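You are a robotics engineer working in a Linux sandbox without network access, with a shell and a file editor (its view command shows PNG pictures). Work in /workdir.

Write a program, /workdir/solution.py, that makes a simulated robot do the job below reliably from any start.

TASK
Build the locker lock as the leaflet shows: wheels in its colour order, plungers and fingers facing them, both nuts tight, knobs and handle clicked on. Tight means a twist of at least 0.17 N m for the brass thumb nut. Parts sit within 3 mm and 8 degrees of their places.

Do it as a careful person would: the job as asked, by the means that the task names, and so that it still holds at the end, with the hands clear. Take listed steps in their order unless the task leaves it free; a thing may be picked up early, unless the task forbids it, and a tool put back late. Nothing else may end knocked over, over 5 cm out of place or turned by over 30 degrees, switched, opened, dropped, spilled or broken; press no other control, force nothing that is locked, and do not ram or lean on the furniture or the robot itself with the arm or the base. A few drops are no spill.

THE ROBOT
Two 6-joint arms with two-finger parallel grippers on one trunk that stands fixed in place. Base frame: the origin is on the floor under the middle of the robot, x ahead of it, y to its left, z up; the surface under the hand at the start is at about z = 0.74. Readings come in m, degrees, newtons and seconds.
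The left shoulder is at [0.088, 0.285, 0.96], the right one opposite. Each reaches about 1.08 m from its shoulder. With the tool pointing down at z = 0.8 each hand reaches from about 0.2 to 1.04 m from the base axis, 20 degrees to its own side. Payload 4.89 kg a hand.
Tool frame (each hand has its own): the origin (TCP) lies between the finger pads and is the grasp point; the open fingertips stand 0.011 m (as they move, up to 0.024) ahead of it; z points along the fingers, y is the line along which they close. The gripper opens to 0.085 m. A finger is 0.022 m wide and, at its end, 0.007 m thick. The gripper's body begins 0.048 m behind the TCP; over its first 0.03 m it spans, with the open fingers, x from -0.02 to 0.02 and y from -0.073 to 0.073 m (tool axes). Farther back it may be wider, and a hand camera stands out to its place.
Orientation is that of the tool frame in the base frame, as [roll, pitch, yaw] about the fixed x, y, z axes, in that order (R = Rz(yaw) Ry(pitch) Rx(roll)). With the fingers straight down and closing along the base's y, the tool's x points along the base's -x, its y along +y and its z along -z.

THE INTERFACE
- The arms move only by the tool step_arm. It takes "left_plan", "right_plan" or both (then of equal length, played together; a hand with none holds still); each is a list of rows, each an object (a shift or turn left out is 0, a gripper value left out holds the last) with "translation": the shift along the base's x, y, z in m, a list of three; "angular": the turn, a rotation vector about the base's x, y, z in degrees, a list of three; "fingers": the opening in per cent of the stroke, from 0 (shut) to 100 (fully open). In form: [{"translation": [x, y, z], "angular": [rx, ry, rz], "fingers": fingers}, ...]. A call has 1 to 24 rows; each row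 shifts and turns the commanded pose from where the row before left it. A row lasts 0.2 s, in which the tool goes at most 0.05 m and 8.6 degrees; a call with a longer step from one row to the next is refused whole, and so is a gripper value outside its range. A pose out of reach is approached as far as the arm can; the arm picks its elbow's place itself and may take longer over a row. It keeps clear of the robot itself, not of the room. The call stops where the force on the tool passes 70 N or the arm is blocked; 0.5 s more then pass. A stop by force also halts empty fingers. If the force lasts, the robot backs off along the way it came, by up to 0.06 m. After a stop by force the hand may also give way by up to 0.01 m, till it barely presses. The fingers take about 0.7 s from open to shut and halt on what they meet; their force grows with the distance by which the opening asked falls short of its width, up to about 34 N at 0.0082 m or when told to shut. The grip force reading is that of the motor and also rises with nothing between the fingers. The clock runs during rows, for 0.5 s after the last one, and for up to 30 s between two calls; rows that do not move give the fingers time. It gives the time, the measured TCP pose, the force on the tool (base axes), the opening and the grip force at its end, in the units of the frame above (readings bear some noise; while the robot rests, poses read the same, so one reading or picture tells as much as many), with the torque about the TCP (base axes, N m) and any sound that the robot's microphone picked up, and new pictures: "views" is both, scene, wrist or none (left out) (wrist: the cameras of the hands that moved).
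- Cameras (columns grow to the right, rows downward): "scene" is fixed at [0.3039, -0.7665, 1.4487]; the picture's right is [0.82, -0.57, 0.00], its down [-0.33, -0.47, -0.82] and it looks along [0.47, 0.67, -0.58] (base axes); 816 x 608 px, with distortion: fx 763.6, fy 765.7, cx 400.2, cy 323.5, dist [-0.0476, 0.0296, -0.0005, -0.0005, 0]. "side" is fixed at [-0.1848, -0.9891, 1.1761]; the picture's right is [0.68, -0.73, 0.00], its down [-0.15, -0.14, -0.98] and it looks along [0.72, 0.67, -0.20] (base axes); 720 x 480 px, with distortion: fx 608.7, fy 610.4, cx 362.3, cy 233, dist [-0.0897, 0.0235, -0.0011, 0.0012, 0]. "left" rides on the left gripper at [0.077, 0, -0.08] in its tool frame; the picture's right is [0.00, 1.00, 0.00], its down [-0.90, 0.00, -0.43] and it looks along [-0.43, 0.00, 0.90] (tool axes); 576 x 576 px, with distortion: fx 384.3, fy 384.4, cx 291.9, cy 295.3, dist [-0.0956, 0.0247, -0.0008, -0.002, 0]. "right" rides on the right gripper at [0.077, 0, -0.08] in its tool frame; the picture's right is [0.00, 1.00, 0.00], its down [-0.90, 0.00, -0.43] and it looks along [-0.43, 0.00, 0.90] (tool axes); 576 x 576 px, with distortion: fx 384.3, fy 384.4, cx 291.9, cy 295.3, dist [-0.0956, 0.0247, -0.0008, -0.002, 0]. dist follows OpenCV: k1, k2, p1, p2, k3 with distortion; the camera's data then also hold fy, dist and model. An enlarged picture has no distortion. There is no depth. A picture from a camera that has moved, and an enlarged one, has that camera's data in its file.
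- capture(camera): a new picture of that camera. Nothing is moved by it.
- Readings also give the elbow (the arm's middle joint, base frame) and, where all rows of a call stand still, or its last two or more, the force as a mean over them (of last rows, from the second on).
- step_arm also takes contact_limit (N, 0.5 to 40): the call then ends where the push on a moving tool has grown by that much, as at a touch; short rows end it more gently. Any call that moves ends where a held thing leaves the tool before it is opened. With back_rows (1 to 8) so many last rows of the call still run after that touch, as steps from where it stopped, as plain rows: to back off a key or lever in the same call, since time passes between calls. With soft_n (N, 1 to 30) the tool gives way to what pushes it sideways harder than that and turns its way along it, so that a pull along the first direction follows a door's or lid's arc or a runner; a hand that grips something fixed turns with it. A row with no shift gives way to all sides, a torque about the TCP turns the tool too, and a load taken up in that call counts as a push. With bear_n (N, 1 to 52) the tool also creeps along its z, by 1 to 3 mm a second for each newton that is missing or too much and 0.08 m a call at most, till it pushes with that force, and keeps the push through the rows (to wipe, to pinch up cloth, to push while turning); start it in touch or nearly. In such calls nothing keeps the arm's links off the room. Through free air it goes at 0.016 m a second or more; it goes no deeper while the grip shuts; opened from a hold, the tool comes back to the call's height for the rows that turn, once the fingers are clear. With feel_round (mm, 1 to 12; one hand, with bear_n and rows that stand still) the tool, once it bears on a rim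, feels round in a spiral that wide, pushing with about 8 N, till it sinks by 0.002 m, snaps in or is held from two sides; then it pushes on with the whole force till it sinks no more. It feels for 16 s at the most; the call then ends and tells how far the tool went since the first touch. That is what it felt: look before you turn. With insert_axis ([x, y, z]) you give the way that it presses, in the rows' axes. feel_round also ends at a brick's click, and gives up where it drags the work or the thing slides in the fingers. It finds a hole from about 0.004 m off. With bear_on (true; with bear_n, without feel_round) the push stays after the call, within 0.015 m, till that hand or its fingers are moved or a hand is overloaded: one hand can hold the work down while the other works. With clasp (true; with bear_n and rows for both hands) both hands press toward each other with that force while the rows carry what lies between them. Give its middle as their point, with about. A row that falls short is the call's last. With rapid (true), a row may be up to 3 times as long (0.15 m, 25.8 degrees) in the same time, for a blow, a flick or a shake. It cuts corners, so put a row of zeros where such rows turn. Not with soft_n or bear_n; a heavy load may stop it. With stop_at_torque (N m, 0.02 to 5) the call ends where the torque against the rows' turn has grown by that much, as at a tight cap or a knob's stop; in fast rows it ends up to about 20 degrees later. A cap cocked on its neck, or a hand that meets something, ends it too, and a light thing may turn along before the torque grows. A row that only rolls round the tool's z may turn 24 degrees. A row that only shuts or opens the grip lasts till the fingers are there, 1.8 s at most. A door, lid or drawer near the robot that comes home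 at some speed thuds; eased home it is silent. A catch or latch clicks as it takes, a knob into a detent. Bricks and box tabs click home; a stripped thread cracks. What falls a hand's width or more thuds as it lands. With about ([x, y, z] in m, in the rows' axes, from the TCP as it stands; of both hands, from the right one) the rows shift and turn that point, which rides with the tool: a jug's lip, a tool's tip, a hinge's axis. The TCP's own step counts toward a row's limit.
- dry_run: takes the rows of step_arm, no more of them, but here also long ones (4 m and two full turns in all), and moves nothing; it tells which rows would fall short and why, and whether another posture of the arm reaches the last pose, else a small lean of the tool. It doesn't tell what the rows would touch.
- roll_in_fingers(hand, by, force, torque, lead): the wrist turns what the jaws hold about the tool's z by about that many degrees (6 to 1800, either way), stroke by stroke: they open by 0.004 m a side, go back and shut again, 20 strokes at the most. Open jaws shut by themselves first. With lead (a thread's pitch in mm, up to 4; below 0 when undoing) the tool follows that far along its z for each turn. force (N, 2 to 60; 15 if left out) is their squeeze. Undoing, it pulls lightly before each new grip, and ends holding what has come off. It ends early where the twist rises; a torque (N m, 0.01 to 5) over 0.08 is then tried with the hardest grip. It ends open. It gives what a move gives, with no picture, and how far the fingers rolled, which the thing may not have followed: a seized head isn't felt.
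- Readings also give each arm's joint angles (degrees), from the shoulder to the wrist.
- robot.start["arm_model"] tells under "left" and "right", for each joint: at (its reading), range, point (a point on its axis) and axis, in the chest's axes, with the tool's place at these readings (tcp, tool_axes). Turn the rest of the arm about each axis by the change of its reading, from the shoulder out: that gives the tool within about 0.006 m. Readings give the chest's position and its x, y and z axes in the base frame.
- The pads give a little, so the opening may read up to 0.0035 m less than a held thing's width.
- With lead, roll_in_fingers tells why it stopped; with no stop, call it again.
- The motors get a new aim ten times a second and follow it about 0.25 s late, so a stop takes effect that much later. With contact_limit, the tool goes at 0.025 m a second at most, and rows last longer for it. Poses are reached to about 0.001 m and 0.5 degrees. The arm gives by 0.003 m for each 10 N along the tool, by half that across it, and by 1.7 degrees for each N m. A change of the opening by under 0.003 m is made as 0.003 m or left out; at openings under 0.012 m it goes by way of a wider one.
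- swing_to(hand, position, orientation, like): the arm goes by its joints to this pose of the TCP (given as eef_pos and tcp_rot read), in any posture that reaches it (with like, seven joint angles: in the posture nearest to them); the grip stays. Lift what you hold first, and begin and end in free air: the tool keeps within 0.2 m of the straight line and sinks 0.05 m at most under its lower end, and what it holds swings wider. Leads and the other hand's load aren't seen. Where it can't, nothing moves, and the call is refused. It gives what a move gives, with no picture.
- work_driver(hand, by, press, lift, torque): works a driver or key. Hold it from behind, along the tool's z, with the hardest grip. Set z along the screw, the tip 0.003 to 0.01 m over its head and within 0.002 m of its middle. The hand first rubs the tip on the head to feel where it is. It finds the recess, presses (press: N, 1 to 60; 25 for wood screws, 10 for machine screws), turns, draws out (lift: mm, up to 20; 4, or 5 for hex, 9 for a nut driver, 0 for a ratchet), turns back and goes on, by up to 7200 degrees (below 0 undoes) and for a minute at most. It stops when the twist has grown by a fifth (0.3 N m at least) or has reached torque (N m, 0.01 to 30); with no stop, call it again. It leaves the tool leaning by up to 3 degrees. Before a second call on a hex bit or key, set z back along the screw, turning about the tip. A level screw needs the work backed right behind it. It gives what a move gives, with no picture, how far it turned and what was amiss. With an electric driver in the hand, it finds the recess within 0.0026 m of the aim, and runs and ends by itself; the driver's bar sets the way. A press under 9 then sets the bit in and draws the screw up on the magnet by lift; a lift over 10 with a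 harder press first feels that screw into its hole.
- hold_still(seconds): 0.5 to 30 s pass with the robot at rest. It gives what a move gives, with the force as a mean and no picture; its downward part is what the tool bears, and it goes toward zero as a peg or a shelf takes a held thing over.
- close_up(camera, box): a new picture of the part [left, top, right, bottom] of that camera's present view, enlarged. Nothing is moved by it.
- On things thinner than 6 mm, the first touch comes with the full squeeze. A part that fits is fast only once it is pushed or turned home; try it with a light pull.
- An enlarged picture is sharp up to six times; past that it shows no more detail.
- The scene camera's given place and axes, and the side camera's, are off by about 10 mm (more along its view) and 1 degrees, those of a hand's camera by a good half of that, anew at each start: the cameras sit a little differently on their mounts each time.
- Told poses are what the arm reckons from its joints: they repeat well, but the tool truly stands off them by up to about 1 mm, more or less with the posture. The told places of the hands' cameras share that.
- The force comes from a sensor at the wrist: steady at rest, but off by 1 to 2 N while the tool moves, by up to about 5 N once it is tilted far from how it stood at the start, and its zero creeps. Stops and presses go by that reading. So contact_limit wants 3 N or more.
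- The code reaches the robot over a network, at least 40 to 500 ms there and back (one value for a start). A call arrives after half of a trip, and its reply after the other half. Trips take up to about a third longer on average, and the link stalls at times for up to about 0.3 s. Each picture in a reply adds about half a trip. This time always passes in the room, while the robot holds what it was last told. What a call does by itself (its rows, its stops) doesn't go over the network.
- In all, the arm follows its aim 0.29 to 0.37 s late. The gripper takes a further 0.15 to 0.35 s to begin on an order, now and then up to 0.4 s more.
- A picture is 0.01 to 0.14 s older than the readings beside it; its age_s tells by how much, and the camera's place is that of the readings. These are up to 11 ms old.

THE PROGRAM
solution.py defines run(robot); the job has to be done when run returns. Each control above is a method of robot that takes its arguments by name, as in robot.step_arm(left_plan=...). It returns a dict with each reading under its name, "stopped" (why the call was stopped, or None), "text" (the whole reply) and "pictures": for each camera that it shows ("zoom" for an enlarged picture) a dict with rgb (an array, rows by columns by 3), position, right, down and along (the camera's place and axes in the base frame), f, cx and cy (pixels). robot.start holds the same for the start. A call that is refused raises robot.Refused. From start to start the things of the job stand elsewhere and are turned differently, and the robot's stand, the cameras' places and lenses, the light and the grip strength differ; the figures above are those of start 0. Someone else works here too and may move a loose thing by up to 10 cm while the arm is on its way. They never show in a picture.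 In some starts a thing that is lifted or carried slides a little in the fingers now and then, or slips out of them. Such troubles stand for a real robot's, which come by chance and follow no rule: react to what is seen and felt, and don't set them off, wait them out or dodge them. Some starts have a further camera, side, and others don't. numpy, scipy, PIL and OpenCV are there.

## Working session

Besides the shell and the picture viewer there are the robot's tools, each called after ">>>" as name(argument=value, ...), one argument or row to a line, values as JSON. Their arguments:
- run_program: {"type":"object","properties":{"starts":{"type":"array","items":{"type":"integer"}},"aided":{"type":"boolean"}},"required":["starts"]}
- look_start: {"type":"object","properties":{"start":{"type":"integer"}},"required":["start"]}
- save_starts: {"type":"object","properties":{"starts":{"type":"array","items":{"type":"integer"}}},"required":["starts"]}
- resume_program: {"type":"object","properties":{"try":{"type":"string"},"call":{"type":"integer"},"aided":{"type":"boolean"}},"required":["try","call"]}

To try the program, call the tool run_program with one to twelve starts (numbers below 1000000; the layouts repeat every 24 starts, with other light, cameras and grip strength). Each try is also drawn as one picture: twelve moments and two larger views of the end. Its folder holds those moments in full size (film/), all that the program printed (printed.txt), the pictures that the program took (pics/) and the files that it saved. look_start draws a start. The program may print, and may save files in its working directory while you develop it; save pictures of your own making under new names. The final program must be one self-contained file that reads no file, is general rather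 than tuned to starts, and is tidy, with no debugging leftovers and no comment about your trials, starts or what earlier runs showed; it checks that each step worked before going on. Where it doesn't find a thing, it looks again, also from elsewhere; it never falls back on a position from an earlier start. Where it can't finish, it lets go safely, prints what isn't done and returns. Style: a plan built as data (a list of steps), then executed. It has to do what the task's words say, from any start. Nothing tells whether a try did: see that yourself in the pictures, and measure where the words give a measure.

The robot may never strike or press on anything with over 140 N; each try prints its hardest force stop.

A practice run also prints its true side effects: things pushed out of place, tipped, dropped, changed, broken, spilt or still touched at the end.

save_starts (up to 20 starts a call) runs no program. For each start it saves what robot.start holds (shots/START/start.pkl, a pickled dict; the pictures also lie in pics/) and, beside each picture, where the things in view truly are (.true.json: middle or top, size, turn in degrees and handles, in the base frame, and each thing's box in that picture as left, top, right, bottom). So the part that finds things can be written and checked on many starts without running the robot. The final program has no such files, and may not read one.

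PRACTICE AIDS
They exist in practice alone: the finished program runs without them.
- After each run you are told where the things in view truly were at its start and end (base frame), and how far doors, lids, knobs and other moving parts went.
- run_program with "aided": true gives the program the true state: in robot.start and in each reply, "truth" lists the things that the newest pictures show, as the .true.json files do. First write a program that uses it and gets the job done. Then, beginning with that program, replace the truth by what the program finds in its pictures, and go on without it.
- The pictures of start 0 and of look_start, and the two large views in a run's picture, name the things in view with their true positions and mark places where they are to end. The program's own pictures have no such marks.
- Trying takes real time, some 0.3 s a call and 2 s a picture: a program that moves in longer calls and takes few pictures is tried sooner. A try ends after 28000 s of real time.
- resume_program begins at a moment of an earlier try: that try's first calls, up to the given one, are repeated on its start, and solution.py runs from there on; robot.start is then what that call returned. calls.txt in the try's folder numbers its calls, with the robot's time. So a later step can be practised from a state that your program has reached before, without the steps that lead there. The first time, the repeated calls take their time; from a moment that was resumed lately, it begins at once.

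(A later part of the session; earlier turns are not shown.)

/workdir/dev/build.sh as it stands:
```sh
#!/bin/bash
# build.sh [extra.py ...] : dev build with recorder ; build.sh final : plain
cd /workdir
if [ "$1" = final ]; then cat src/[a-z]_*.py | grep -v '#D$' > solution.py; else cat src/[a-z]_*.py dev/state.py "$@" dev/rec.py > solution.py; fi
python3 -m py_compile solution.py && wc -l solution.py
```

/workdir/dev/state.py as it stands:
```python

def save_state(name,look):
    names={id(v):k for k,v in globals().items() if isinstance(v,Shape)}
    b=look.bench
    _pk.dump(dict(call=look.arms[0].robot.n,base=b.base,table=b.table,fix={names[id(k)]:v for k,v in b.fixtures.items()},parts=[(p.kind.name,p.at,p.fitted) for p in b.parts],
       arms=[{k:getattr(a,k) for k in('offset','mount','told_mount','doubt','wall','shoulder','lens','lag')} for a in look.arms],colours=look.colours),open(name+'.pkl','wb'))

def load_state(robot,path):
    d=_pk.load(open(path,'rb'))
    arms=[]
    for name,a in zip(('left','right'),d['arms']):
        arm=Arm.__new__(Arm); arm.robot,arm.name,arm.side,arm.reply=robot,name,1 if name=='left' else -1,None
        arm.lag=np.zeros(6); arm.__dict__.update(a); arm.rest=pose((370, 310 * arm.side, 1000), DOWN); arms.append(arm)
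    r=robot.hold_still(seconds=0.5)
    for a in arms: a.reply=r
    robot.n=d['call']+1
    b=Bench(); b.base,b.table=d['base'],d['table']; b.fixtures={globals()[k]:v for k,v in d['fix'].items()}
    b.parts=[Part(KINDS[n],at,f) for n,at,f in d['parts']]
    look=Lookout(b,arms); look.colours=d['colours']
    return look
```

```bash
cd /workdir; cat src/i_work.py src/j_steps.py
```

```text
# ---------------------------------------------------------------- moving one part

NUT_TORQUE = 0.26  # N m; 0.17 counts as tight
THREAD_LEAD = 1.0
# Where a part that catches is tried, one after the other: along x, along y, and how far its rim is turned.
PECKS = [(0, 0, 0), (0, 0, 0), (0, 0.9, 0), (0, 0, 1.3), (0, 0, -1.3), (0, -0.9, 0), (0.9, 0, 0), (-0.9, 0, 0),
         (0, 0, 3), (0, 0, -3), *(1.8 * heading(every(60, 30)))]


class Handling:
    """One move of one part, from the last look at it till the hand is clear again."""

    def __init__(self, lookout, move):
        self.lookout, self.bench = lookout, lookout.bench
        self.arm, self.part, self.grasp, self.place = move.arm, move.part, move.grasp, move.place
        self.kind, self.shape = move.part.kind, move.part.kind.shape
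        self.grip = inverse(move.grasp.come)  # the part's pose in the tool's frame
        self.support = np.inf  # how well the picture bore that pose out, once it has been measured
        self.on_level = (1.5, 1.5, 0, 0, 0, 3 if self.kind.period else 0)
        self.in_sight = True  # whether the part is known to be where the bench has it

    def tool_for(self, at, over=0.0):
        return raised(at, over) @ inverse(self.grip)

    def height(self):
        """How far the part still is over its place."""
        return (self.arm.tool @ self.grip - self.place.at)[2, 3]

    def holding(self):
        return not self.in_sight and self.arm.opening > 2.5 and self.arm.reading("finger_force") > 10

    def run(self):
        """Makes the move. Come what may, the hand ends empty and clear, and a part that is not in sight counts as lost."""
        try:
            self.approach()
            if self.grasp.width:
                self.transfer()
            else:
                self.drag()
        finally:
            if not self.in_sight:
                self.withdraw()
                self.bench.lose(self.part)

    def transfer(self):
        """Takes the part to its place, or back if that goes wrong."""
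        origin = Place(self.part.at, fall=10)
        self.take()
        try:
            self.deliver()
        except Setback:
            if self.holding() and apart(self.part.at, origin.at) > 5:
                self.place, self.grasp = origin, replace(self.grasp, rough=True)
                self.deliver()
            raise

    def drag(self):
        arm, tool = self.arm, self.tool_for(self.part.at)
        self.in_sight = False
        arm.move(raised(tool, RUN_IN), raised(tool, -8), pace=5, contact_limit=4)
        if abs((arm.tool - tool)[2, 3]) > 5:
            raise Setback(f"the top of the {self.kind.name} is not felt where it was seen")
        arm.move(shifted(arm.tool, (self.place.at - self.part.at)[:3, 3]), pace=5, bear_n=5)
        print("  dragged", difference(arm.tool, tool), arm.force)  #D

    def approach(self):
        arm, part, was = self.arm, self.part, self.part.at
        self.lookout.travel(arm, arm.drawn_in(self.tool_for(was) @ pose(-STAND_OFF * UP)), opening=self.grasp.opening)
        self.in_sight = self.lookout.confirm(arm, part)
        if not self.in_sight or apart(part.at, was) > 5 or np.linalg.norm(difference(part.at, was)[3:]) > 10:
            raise Setback(f"the {self.kind.name} is not as it was last seen")

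    def take(self):
        """Grips the part and, while it still stands on a known level, measures how it sits in the fingers."""
        arm, part, tool = self.arm, self.part, self.tool_for(self.part.at)
        self.in_sight = False
        if not arm.move(*(arm.drawn_in(tool @ pose(-back * UP)) for back in (40, RUN_IN, 2, 0)), pace=5, idle=2, contact_limit=6):
            if np.linalg.norm((arm.tool - tool)[:3, 3]) > 1.5:
                raise Setback(f"the fingers met something on their way to the {self.kind.name}")
            arm.move(raised(arm.tool, 0.8))
        arm.fingers(0)
        if abs(arm.opening - self.grasp.width) > 5 or not self.holding():
            raise Setback(f"the fingers shut to {arm.opening:.0f} mm on the {self.kind.name}")
        self.grip = inverse(self.grasp.held)
        if lean_of(tool @ self.grip) < 0.1 and not self.grasp.rough:
            view = arm.look(around(self.shape, tool @ self.grip, 4))
            aside = view.tool[:3, 1] * (1, 1, 0)
            centred = shifted(tool @ self.grip, aside * (aside @ ((view.tool - tool) @ self.grip)[:3, 3]))
            swing = yaw_of(self.grasp.come @ self.grip)
            starts = [centred @ flat(0, 0, 0, -left) for left in np.linspace(0, swing, int(abs(swing) / 2) + 1)]
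            fits = [refine([view], self.shape, start, self.on_level, COARSE if starts[1:] else FINE) for start in starts]
            at = max(fits, key=lambda at: view.support(self.shape, at))
            marked = turned_to_mark(view, self.kind, at) if self.kind.mark else None
            part.at = marked if marked is not None and abs(difference(marked, at)[5]) < 12 else at
            self.grip, self.support = inverse(view.tool) @ part.at, max(view.support(self.shape, at), 0.7)
            print("  taken", arm.opening, view.support(self.shape, part.at), difference(part.at, centred), marked is not None)  #D

    def deliver(self):
        aside, over, spin = self.place.misfit(self.part)
        turnable = not self.kind.period or abs(spin) * self.shape.radius < 400
        if self.place.finish and aside < 4 and over < self.place.depth - 2 and turnable:
            spins = np.linspace(spin, 0, int(abs(spin) / 8) + 2)[1:]
            self.arm.move(*(self.tool_for(self.place.at @ flat(0, 0, over + 0.3, a)) for a in spins), contact_limit=10)
        else:
            self.carry()
        if not self.lower():
            self.carry()
            if not self.lower(tolerance=3):
                raise Setback(f"the {self.kind.name} does not go down to its place")
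        if self.place.finish == "screw":
            self.screw()
        elif self.place.finish == "click":
            self.click()
        tall = np.ptp(apply(self.place.at, self.shape.hull())[:, 2]) > 80  # a search from above would knock it over
        standing = (tall or not self.grasp.rough) and self.height() < 3
        self.let_go()
        if self.place.finish:
            self.inspect()
        else:
            self.in_sight = standing and self.lookout.confirm(self.arm, self.part)

    def has_slid(self):
        """Looks at the part in the fingers; if it sits otherwise than was thought, takes that over and says so."""
        view = self.arm.look(around(self.shape, self.arm.tool @ self.grip, 8))
        was = view.tool @ self.grip
        print("  held", self.arm.opening, self.support, view.support(self.shape, was))  #D
        if view.support(self.shape, was) > self.support - 0.12:
            return False
        pads = view.tool @ pose(15 * UP)
        axes = np.array([np.cross(view.tool[:3, 1], was[:3, 2]), view.tool[:3, 1], was[:3, 2]])
        spread = (4, 4, 4, 8 * (self.shape is COVER), 8, 8 * bool(self.kind.period))
        fits = [(0.0, was), (0.04, refine([view], self.shape, was, self.on_level, COARSE))]
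        reaches = (10, 7, 5, 4, *COARSE) if self.shape.radius > 50 else COARSE
        for x, z, pitch in itertools.product((-4, 0, 4), (-5, 0, 5), (-12, 0, 12)):
            start = pads @ pose((x, 0, z), turn((0, pitch, 0))) @ inverse(pads) @ was
            at = refine([view], self.shape, start, spread, reaches, axes=axes)
            fits.append((0.08 * (self.support < np.inf) + gap_between(self.kind, at, was) / 300, at))
        at = max(fits, key=lambda item: view.support(self.shape, item[1]) - item[0])[1]
        print("  slid", view.support(self.shape, at), difference(at, was))  #D
        if view.support(self.shape, at) < 0.66 * min(self.support, 0.9):
            if self.place.finish:
                raise Setback(f"the {self.kind.name} cannot be made out in the fingers")
            return False
        self.grip, self.support = inverse(view.tool) @ at, max(view.support(self.shape, at), 0.7)
        return gap_between(self.kind, at, was) > 1.5

    def carry(self):
        """Lifts the part clear and brings it just over where it starts to slide on."""
        arm, part, place = self.arm, self.part, self.place
        hub = next((p for p in self.bench.parts if place.finish == "click" and p.fitted and p.distance(place.at[:3, 3]) < -3), None)
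        sunk = -Relief(self.bench.things(but=part), 3).room(arm.tool @ self.grip, self.shape.skin(4))
        try:
            if not arm.move(arm.drawn_in(raised(arm.aim, max(15, sunk + 4))), pace=5, idle=0, contact_limit=15):
                raise Setback(f"the {self.kind.name} did not come up")
            for _ in range(3):
                part.at = arm.aim @ self.grip
                if place.finish and not arm.reaches(self.tool_for(place.at, place.depth), 0.5):
                    raise Setback(f"the {self.kind.name} cannot be fitted as it is held now")
                over = place.depth + (38 if hub else CLEARANCE)
                self.lookout.travel(arm, arm.drawn_in(self.tool_for(place.at, over)), load=part)
                if not self.holding():
                    raise Setback(f"the {self.kind.name} slipped out of the fingers")
                if self.grasp.rough or not self.has_slid():
                    break
        finally:
            part.at = arm.tool @ self.grip
        if place.finish:
            self.lookout.true_arm(arm, hub)
        arm.move(*(self.tool_for(place.at, place.depth + gap) for gap in (7, 2)), pace=5, idle=2, contact_limit=7)
        print("  aimed", difference(arm.tool @ self.grip, place.at))  #D

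    def lower(self, tolerance=1.5):
        """Lets the part down by touch, trying round about if it catches; tells whether it got to its place."""
        arm, place, opening = self.arm, self.place, round(self.arm.opening)
        room = Relief(self.bench.things(but=self.part), 1).room(self.tool_for(place.at), hand_points(opening, opening + 6))
        rest = place.proud + (np.clip(2 - room, 0, place.fall) if room < 0 else 0)
        pecks = [flat(x, y, 0, np.degrees(rim / self.shape.radius)) for x, y, rim in PECKS if self.kind.period or not rim]
        middle, stalls, lowest = self.grip, 0, self.height()
        while stalls < len(pecks) and self.holding():
            self.grip = middle @ inverse(pecks[stalls])
            if stalls > 1:
                arm.move(raised(arm.tool, 1.5), self.tool_for(place.at, self.height() + 1.5), contact_limit=12)
            arm.move(self.tool_for(place.at, rest - 1), pace=2.5, contact_limit=10 if stalls else 7)
            print("  lowered", difference(arm.tool @ self.grip, place.at), arm.force, stalls)  #D
            if self.height() < rest + 1.5 or not place.finish:
                break
            if self.height() < lowest - 1.2:
                middle, stalls = self.grip, 0
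            stalls, lowest = stalls + 1, min(lowest, self.height())
        else:
            self.grip = middle
        if not self.holding():
            raise Setback(f"the {self.kind.name} slipped out of the fingers")
        return self.height() < rest + tolerance or not place.finish

    def screw(self):
        """Runs the nut down and tightens it, with the tool on the stud's axis."""
        arm, place = self.arm, self.place
        level = self.height() + (place.at @ self.grasp.held)[2, 3]
        on_axis = pose(np.r_[(arm.tool @ self.grip)[:2, 3], level], tool_axes(yaw_of(arm.tool[:3, :3] @ DOWN)))
        if np.linalg.norm(difference(on_axis, arm.tool)) > 2:
            arm.fingers(self.grasp.opening)
            arm.move(on_axis, pace=2, contact_limit=6)
        for _ in range(5):
            tight = arm.screw(1800, NUT_TORQUE, THREAD_LEAD)
            view = arm.look(around(self.shape, place.at, 10))
            gap = max(np.arange(0, place.proud + 2, 0.5), key=lambda gap: view.support(
                self.shape, refine([view], self.shape, raised(place.at, gap), self.on_level, FINE[3:])) - gap / 100)
            print("  screwed", tight, gap, self.height())  #D
            if tight and gap < 2.2:
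                return
            if tight:
                arm.screw(-200, NUT_TORQUE, -THREAD_LEAD)
        raise Setback("a nut does not run down tight")

    def click(self):
        """Presses the part home till it is heard to snap or withstands a light pull."""
        arm = self.arm
        for push in (24, 32, 40):
            arm.move(raised(arm.tool, -push), pace=2, contact_limit=push)
            heard = arm.reply.get("heard", "")
            print("  pressed", heard, self.height(), arm.force)  #D
            arm.lag = np.zeros(6)
            if "snap" in heard or "click" in heard or not arm.move(raised(arm.tool, 8), pace=1, contact_limit=4):
                return
        raise Setback(f"the {self.kind.name} does not click on")

    def let_go(self):
        arm = self.arm
        arm.move(raised(arm.tool, 0.3), idle=0)
        arm.fingers(max(self.grasp.width + 6, arm.opening, 13))
        self.part.at = self.place.at
        arm.move(arm.aim @ pose(-RUN_IN * UP), arm.drawn_in(arm.aim @ pose(-STAND_OFF * UP)), pace=14)

    def inspect(self):
        """Checks that the part sits in its place."""
        part, others = self.part, self.bench.things(but=self.part)
        view = self.arm.look(around(self.shape, part.at, 10))
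        at = refine([view], self.shape, part.at, self.on_level, screens=others)
        print("  left", difference(at, part.at), view.support(self.shape, at, others))  #D
        if view.support(self.shape, at, others) < 0.5 or apart(at, part.at) > 2:
            raise Setback(f"the {self.kind.name} is not where it was left")
        self.in_sight = part.fitted = True

    def withdraw(self):
        """Sets down whatever the hand still holds, right where it is, and backs away."""
        arm = self.arm
        if self.holding():
            arm.move(raised(arm.tool, TABLE_Z + 10 - arm.tool[2, 3]), pace=4, contact_limit=6)
            arm.move(raised(arm.tool, 0.5), idle=0)
            arm.fingers(arm.opening + 10)
        arm.move(arm.drawn_in(arm.tool @ pose(-40 * UP)), pace=10)


# ---------------------------------------------------------------- the plan

MOST_TRIES = 18


@dataclass
class Fit:
    """One part to fit: where it belongs on the base, how far it slides on, and how it is made fast. See Place."""
    name: str
    seat: tuple
    depth: float
    finish: str = "seat"
    lean: float = 30.0
    fall: float = 0.0
    proud: float = 0.0
    part: Part = None  # the one that was used
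    tries: int = 0
    setbacks: int = 0

    @property
    def done(self):
        return bool(self.part and self.part.fitted)


@dataclass
class Review:
    """A second look at fitted parts, which later steps might have disturbed; it undoes the step of one that is off."""
    name: str
    shapes: tuple
    done: bool = False
    tries: int = 0
    setbacks: int = 0


def build_plan(colours):
    """The leaflet's panels in their order, with the wheels' colours as read from it."""
    return [
        *(Fit("spacer", (x, 0, FLOOR), 38) for x in STUDS_X),
        *(Fit("collar", (x, 0, FLOOR), 30) for x in WHEELS_X),
        *(Fit(f"{colour} wheel", (x, 0, 31), 21) for colour, x in zip(colours, WHEELS_X)),
        *(Fit("click spring", (x, SOCKETS_Y + 0.3, FLOOR), 6) for x in WHEELS_X),
        Fit("cam", (CAM_X, 0, FLOOR), 30),
        Fit("fence", (WHEELS_X[1], FENCE_Y, FLOOR), 16),
        Review("the check of the inner parts", (WHEEL, SPRING, CAM, FENCE)),
        Fit("cover", (0, 0, 42), 19, lean=50, fall=7),
        *(Fit("nut", (x, 0, 48), 12, "screw", lean=0, proud=6.3) for x in STUDS_X),
        Fit("handle", (CAM_X, 0, 50.5), 11, "click", lean=12, proud=1.3),
        *(Fit("knob", (x, 0, 50), 11, "click", lean=12, proud=1.3) for x in WHEELS_X),
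        Review("the check of the knobs and the handle", (HANDLE, KNOB)),
    ]


class Job:
    """Looks the table over and then carries the plan out, step by step."""

    def __init__(self, robot):
        self.arms = [Arm(robot, "left"), Arm(robot, "right")]
        self.bench = Bench()
        self.lookout = Lookout(self.bench, self.arms)
        self.plan = []

    @staticmethod
    def insist(action, *arguments):
        for _ in range(3):
            try:
                return action(*arguments)
            except Setback as setback:
                print("SETBACK", setback)  #D
                why = setback
        raise Stuck(why)

    def prepare(self):
        lookout, (left, right) = self.lookout, self.arms
        for action, arm in ((lookout.find_base, right), (lookout.calibrate, right), (lookout.calibrate, left),
                            (lookout.find_table, left), (lookout.read_leaflet, left)):
            self.insist(action, arm)
        self.plan = build_plan(lookout.colours)
        self.bench.wanted = [KINDS[step.name] for step in self.plan if isinstance(step, Fit)]
        self.insist(lookout.survey)

    def execute(self):
        """Works on the first step that is not done, till there is none."""
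        actions = {Fit: self.fit, Review: self.review}
        while step := next((step for step in self.plan if not step.done), None):
            save_state("s%d" % self.plan.index(step) + "x" * bool(step.tries), self.lookout)  #D
            if step.tries == MOST_TRIES:
                raise Stuck(f"{MOST_TRIES} tries at one step came to nothing")
            step.tries += 1
            try:
                actions[type(step)](step)
            except Setback:
                print("SETBACK", __import__("sys").exc_info()[1])  #D
                step.setbacks += 1
                for before, after in zip(self.plan, self.plan[1:]):
                    if after is step and isinstance(before, Review):
                        before.done, before.tries = False, 0

    def fit(self, step):
        """Makes one move towards having a part of the step's kind in its place; one that lies on the base goes first."""
        bench, kind = self.bench, KINDS[step.name]
        goal = Place(bench.base @ pose(step.seat), step.depth, step.lean, step.fall, step.proud, step.finish)
        if kind in bench.missing():
            self.lookout.seek(kind)
        parts = sorted(bench.loose(kind), key=lambda part: apart(part.at, goal.at))
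        parts = [part for part in parts if bench.over_base(part.middle)][:1] or parts
        if step.finish == "seat" and (np.abs(goal.misfit(parts[0])) < (1.8, 1.5, 3)).all():
            step.part, parts[0].at, parts[0].fitted = parts[0], goal.at, True
            return
        moves = [move for part in parts if (move := next_move(bench, self.arms, part, goal, step.setbacks))]
        if not moves:
            bench.lose(parts[0])
            raise (Stuck if step.setbacks > 2 else Setback)(f"no {kind.name} can be gripped")
        move = min(moves, key=lambda m: m.cost + apart(m.part.at, goal.at) / 200)
        print("MOVE", move.part.kind.name, move.arm.name, move.cost, move.place.finish, 180 - lean_of(move.grasp.come), move.grasp.opening, "rough" * move.grasp.rough)  #D
        Handling(self.lookout, move).run()
        step.part = move.part if move.part.fitted else None

    def review(self, step):
        """Looks the step's parts over, unless a loose part lies on them."""
        for kind in self.bench.missing():
            self.lookout.seek(kind)
        parts = [part for part in self.bench.parts if part.fitted and part.kind.shape in step.shapes]
        if all(part.fitted or not self.bench.over_base(part.middle) for part in self.bench.parts):
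            self.lookout.review(parts)
        for other in self.plan:
            if isinstance(other, Fit) and not other.done:
                other.part = None
        step.done = all(part.fitted for part in parts) or step.tries > 2

    def stand_clear(self):
        for arm in self.arms:
            self.insist(self.lookout.travel, arm, arm.rest)


def run(robot):
    job = Job(robot)
    try:
        try:
            job.prepare()
            job.execute()
        finally:
            job.stand_clear()
    except (Stuck, robot.Refused) as why:
        undone = [step.name for step in job.plan if not step.done] if job.plan else ["the whole lock"]
        print(f"Stopped because {why}. Not done: {', '.join(undone) or 'taking the hands away'}.")
```

```bash
cd /workdir; cat dev/p1.py; cat dev/drops.py; cat dev/lg.sh; dev/build.sh; cd dev; export OMP_NUM_THREADS=1; (timeout 560 python3 p1.py 0 1 2 3 4 5 6 7 8 9 10 11 > ../tmp/p1a.txt 2>&1 &  timeout 560 python3 p1.py 12 13 14 15 16 17 18 19 20 21 22 23 > ../tmp/p1b.txt 2>&1; wait); cat ../tmp/p1a.txt ../tmp/p1b.txt | cut -c1-260
```

```text
from common import *
import time,types
BASEY={11:130,3:130,13:-21,12:90,7:-10,8:10,21:-30,22:-35}
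def world(s):
    rob=types.SimpleNamespace(start=pickle.load(open('/workdir/shots/%d/start.pkl'%s,'rb')))
    arms=[Arm(rob,'left'),Arm(rob,'right')]
    b=Bench(); b.base=flat(850,BASEY.get(s,30),740,-90); b.fixtures={BASE:b.base,LEAFLET_STAND:b.base@flat(0,235,0)}
    arms[0].wall=b.base@flat(-612,0,0,90)
    for T in truth(s):
        k=[k for k in KINDS.values() if all(w in T['name'] for w in k.name.split())][0]
        c=np.array(T['centre'])*1000
        b.parts.append(Part(k,flat(c[0],c[1],T['foot_top_z'][0]*1000,T['yaw'])@pose(-k.shape.middle*(1,1,0))))
        if k.name=='cover': b.fixtures[STICKS]=b.parts[-1].at
    return b,arms
def desc(m):
    g=m.grasp.come; sk=yaw_of(g@inverse(m.grasp.held)); cant=np.degrees(np.arcsin(g[2,1])); 
    return '%s%.0f%s'%(m.arm.name[0],180-lean_of(g),('c%.0f'%abs(cant) if abs(cant)>1 else '')+('s%.0f'%sk if abs(sk)>1 else '')+('@%.0f'%apply(m.grasp.held,(0,0,15))[0] if m.part.kind.shape.radius>50 else '')+'R'*m.grasp.rough)
if __name__=='__main__':
  for s in map(int,sys.argv[1:]):
    b,arms=world(s); t=time.time(); line=[]
    for st in build_plan(['red','yellow','blue']):
        if not isinstance(st,Fit): continue
        k=KINDS[st.name]
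        if not b.loose(k): continue
        p=b.loose(k)[0]; goal=Place(b.base@pose(st.seat),st.depth,st.lean,st.fall,st.proud,st.finish); d=[]
        for n in range(3):
            m=next_move(b,arms,p,goal,0)
            if m is None: d.append('FAIL%s'%p.at[:2,3]); break
            d.append(desc(m)); p.at=m.place.at
            if m.place.finish: break
        p.at=goal.at;p.fitted=True
        if len(d)>1 or len(d[0])>3 or k.name in ('cover','fence'): line.append(k.name.split()[-1][:3]+':'+'>'.join(d))
    print(s,' '.join(line),'%.0fs'%(time.time()-t),flush=True)

# ---- dev: opens the fingers on purpose near the end of a carry, to practise the recovery
import random as _rnd
MOST_TRIES=8
_DROP={'armed':False}
_fit=Job.fit
def _drop_fit(self,step):
    if step.tries==1: _DROP['armed']=_rnd.random()<DROP_P.get(step.name.split()[-1],0.3)
    try:
        if step.tries==MOST_TRIES: raise Stuck('tries')
        _fit(self,step)
    except Stuck as why:
        print('SKIPPED',step.name,why); _print('SKIPPED',step.name,why)
        self.plan[:]=[s for s in self.plan if s is not step]; self.bench.wanted.remove(KINDS[step.name])
        raise
Job.fit=_drop_fit
_travel=Lookout.travel
def _drop_travel(self,arm,goal,opening=None,load=None):
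    if load and _DROP['armed'] and self.bench.over_base(goal[:3,3]):
        _DROP['armed']=False
        play=arm.play
        def p(rows,**o):
            moving=[i for i,r in enumerate(rows) if np.linalg.norm(r.get('translation',(0,0,0))[:2])>0.005]
            k=moving[max(0,len(moving)-_rnd.randint(1,4))] if moving else 0
            rows=list(rows); rows[k]=dict(rows[k],fingers=min(100,100*(arm.opening+14)/85))
            print('DROP',load.kind.name,k,len(rows))
            return play(rows,**o)
        arm.play=p
        try: _travel(self,arm,goal,opening,load)
        finally: del arm.play
    else: _travel(self,arm,goal,opening,load)
Lookout.travel=_drop_travel
DROP_P={'cam':0.6,'fence':0.6,'cover':0.5,'handle':0.5,'collar':0.25,'spacer':0.3}
#!/bin/bash
# lg.sh run [full] : condensed log
f=/workdir/runs/${1/\//_start}/log.txt
if [ -n "$2" ]; then grep -v "close_up\|   view" $f | sed -E 's/(\.[0-9]{2})[0-9]+/\1/g; s/ +/ /g; s/^(#[0-9]+) [0-9.+]+ /\1 /; s/step_arm //; s/_plan//; s/the force on the tool changed by as much as was asked.*as the tool got/touch/' | tr -d "',"
else grep -v "^#\|   view" $f | sed -E 's/(\.[0-9]{2})[0-9]+/\1/g; s/ +/ /g'; fi
2072 solution.py
0 whe:l24>r0 fen:l16c10@16>r0@31 cov:r6@4 11s
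1 fen:l0@31 cov:r20c9@3 3s
2 col:l42>l0 whe:l24>r0 fen:l0@-31 cov:r9c9@5 5s
3 fen:l0@31 cov:r36@2 1s
4 whe:l48>l0 fen:l10c10@-16>r0@31 cov:r12@4 3s
5 spr:l36>l0 fen:l18@-30 cov:r9c9@5 5s
6 fen:l20c20@-16>r0@31 cov:r9c9@5 5s
7 whe:r48>r0 spr:l36>l0 spr:l12>r0 fen:l12@-37 cov:r11c9@4 5s
8 fen:l0@31 cov:r9c9@5 4s
9 spr:l30>l0 fen:l42s-15@21>r0@31 cov:r11c11@15 21s
10 fen:l42s45@21>r0@31 cov:r36c6@2 3s
11 spa:r18>l0 spr:l42>l0 fen:l0@-31 cov:r20c9@3 3s
12 fen:l0@-31 cov:r32c11@2 kno:r0>l0 11s
13 spr:l18>l6 spr:l18>r0 fen:l10c10@16>r0@-31 cov:r6c6@5 kno:r48>l0 4s
14 spr:l42>l6 fen:l0@31 cov:r9c9@5 4s
15 fen:l10c10@16>r0@31 cov:r36@2 3s
16 fen:l18@-30 cov:r15c9@4 4s
17 col:l36>l0 whe:l24>l0 fen:l18@-30 cov:r26c9@3 4s
18 spr:l24>l0 fen:l36s15@21>r0@31 cov:r24@3 kno:r36>l0 2s
19 whe:l36>r0 fen:l0@31 cov:r26c9@3 3s
20 fen:l42s15@-21>r0@31 cov:r24@3 3s
21 spr:l30>l0 fen:l0@31 cov:r18@3 1s
22 fen:l10c10@16>r0@-31 cov:r9c9@5 5s
23 spr:l12>l0 fen:l18@30 cov:r9c9@15 4s
```

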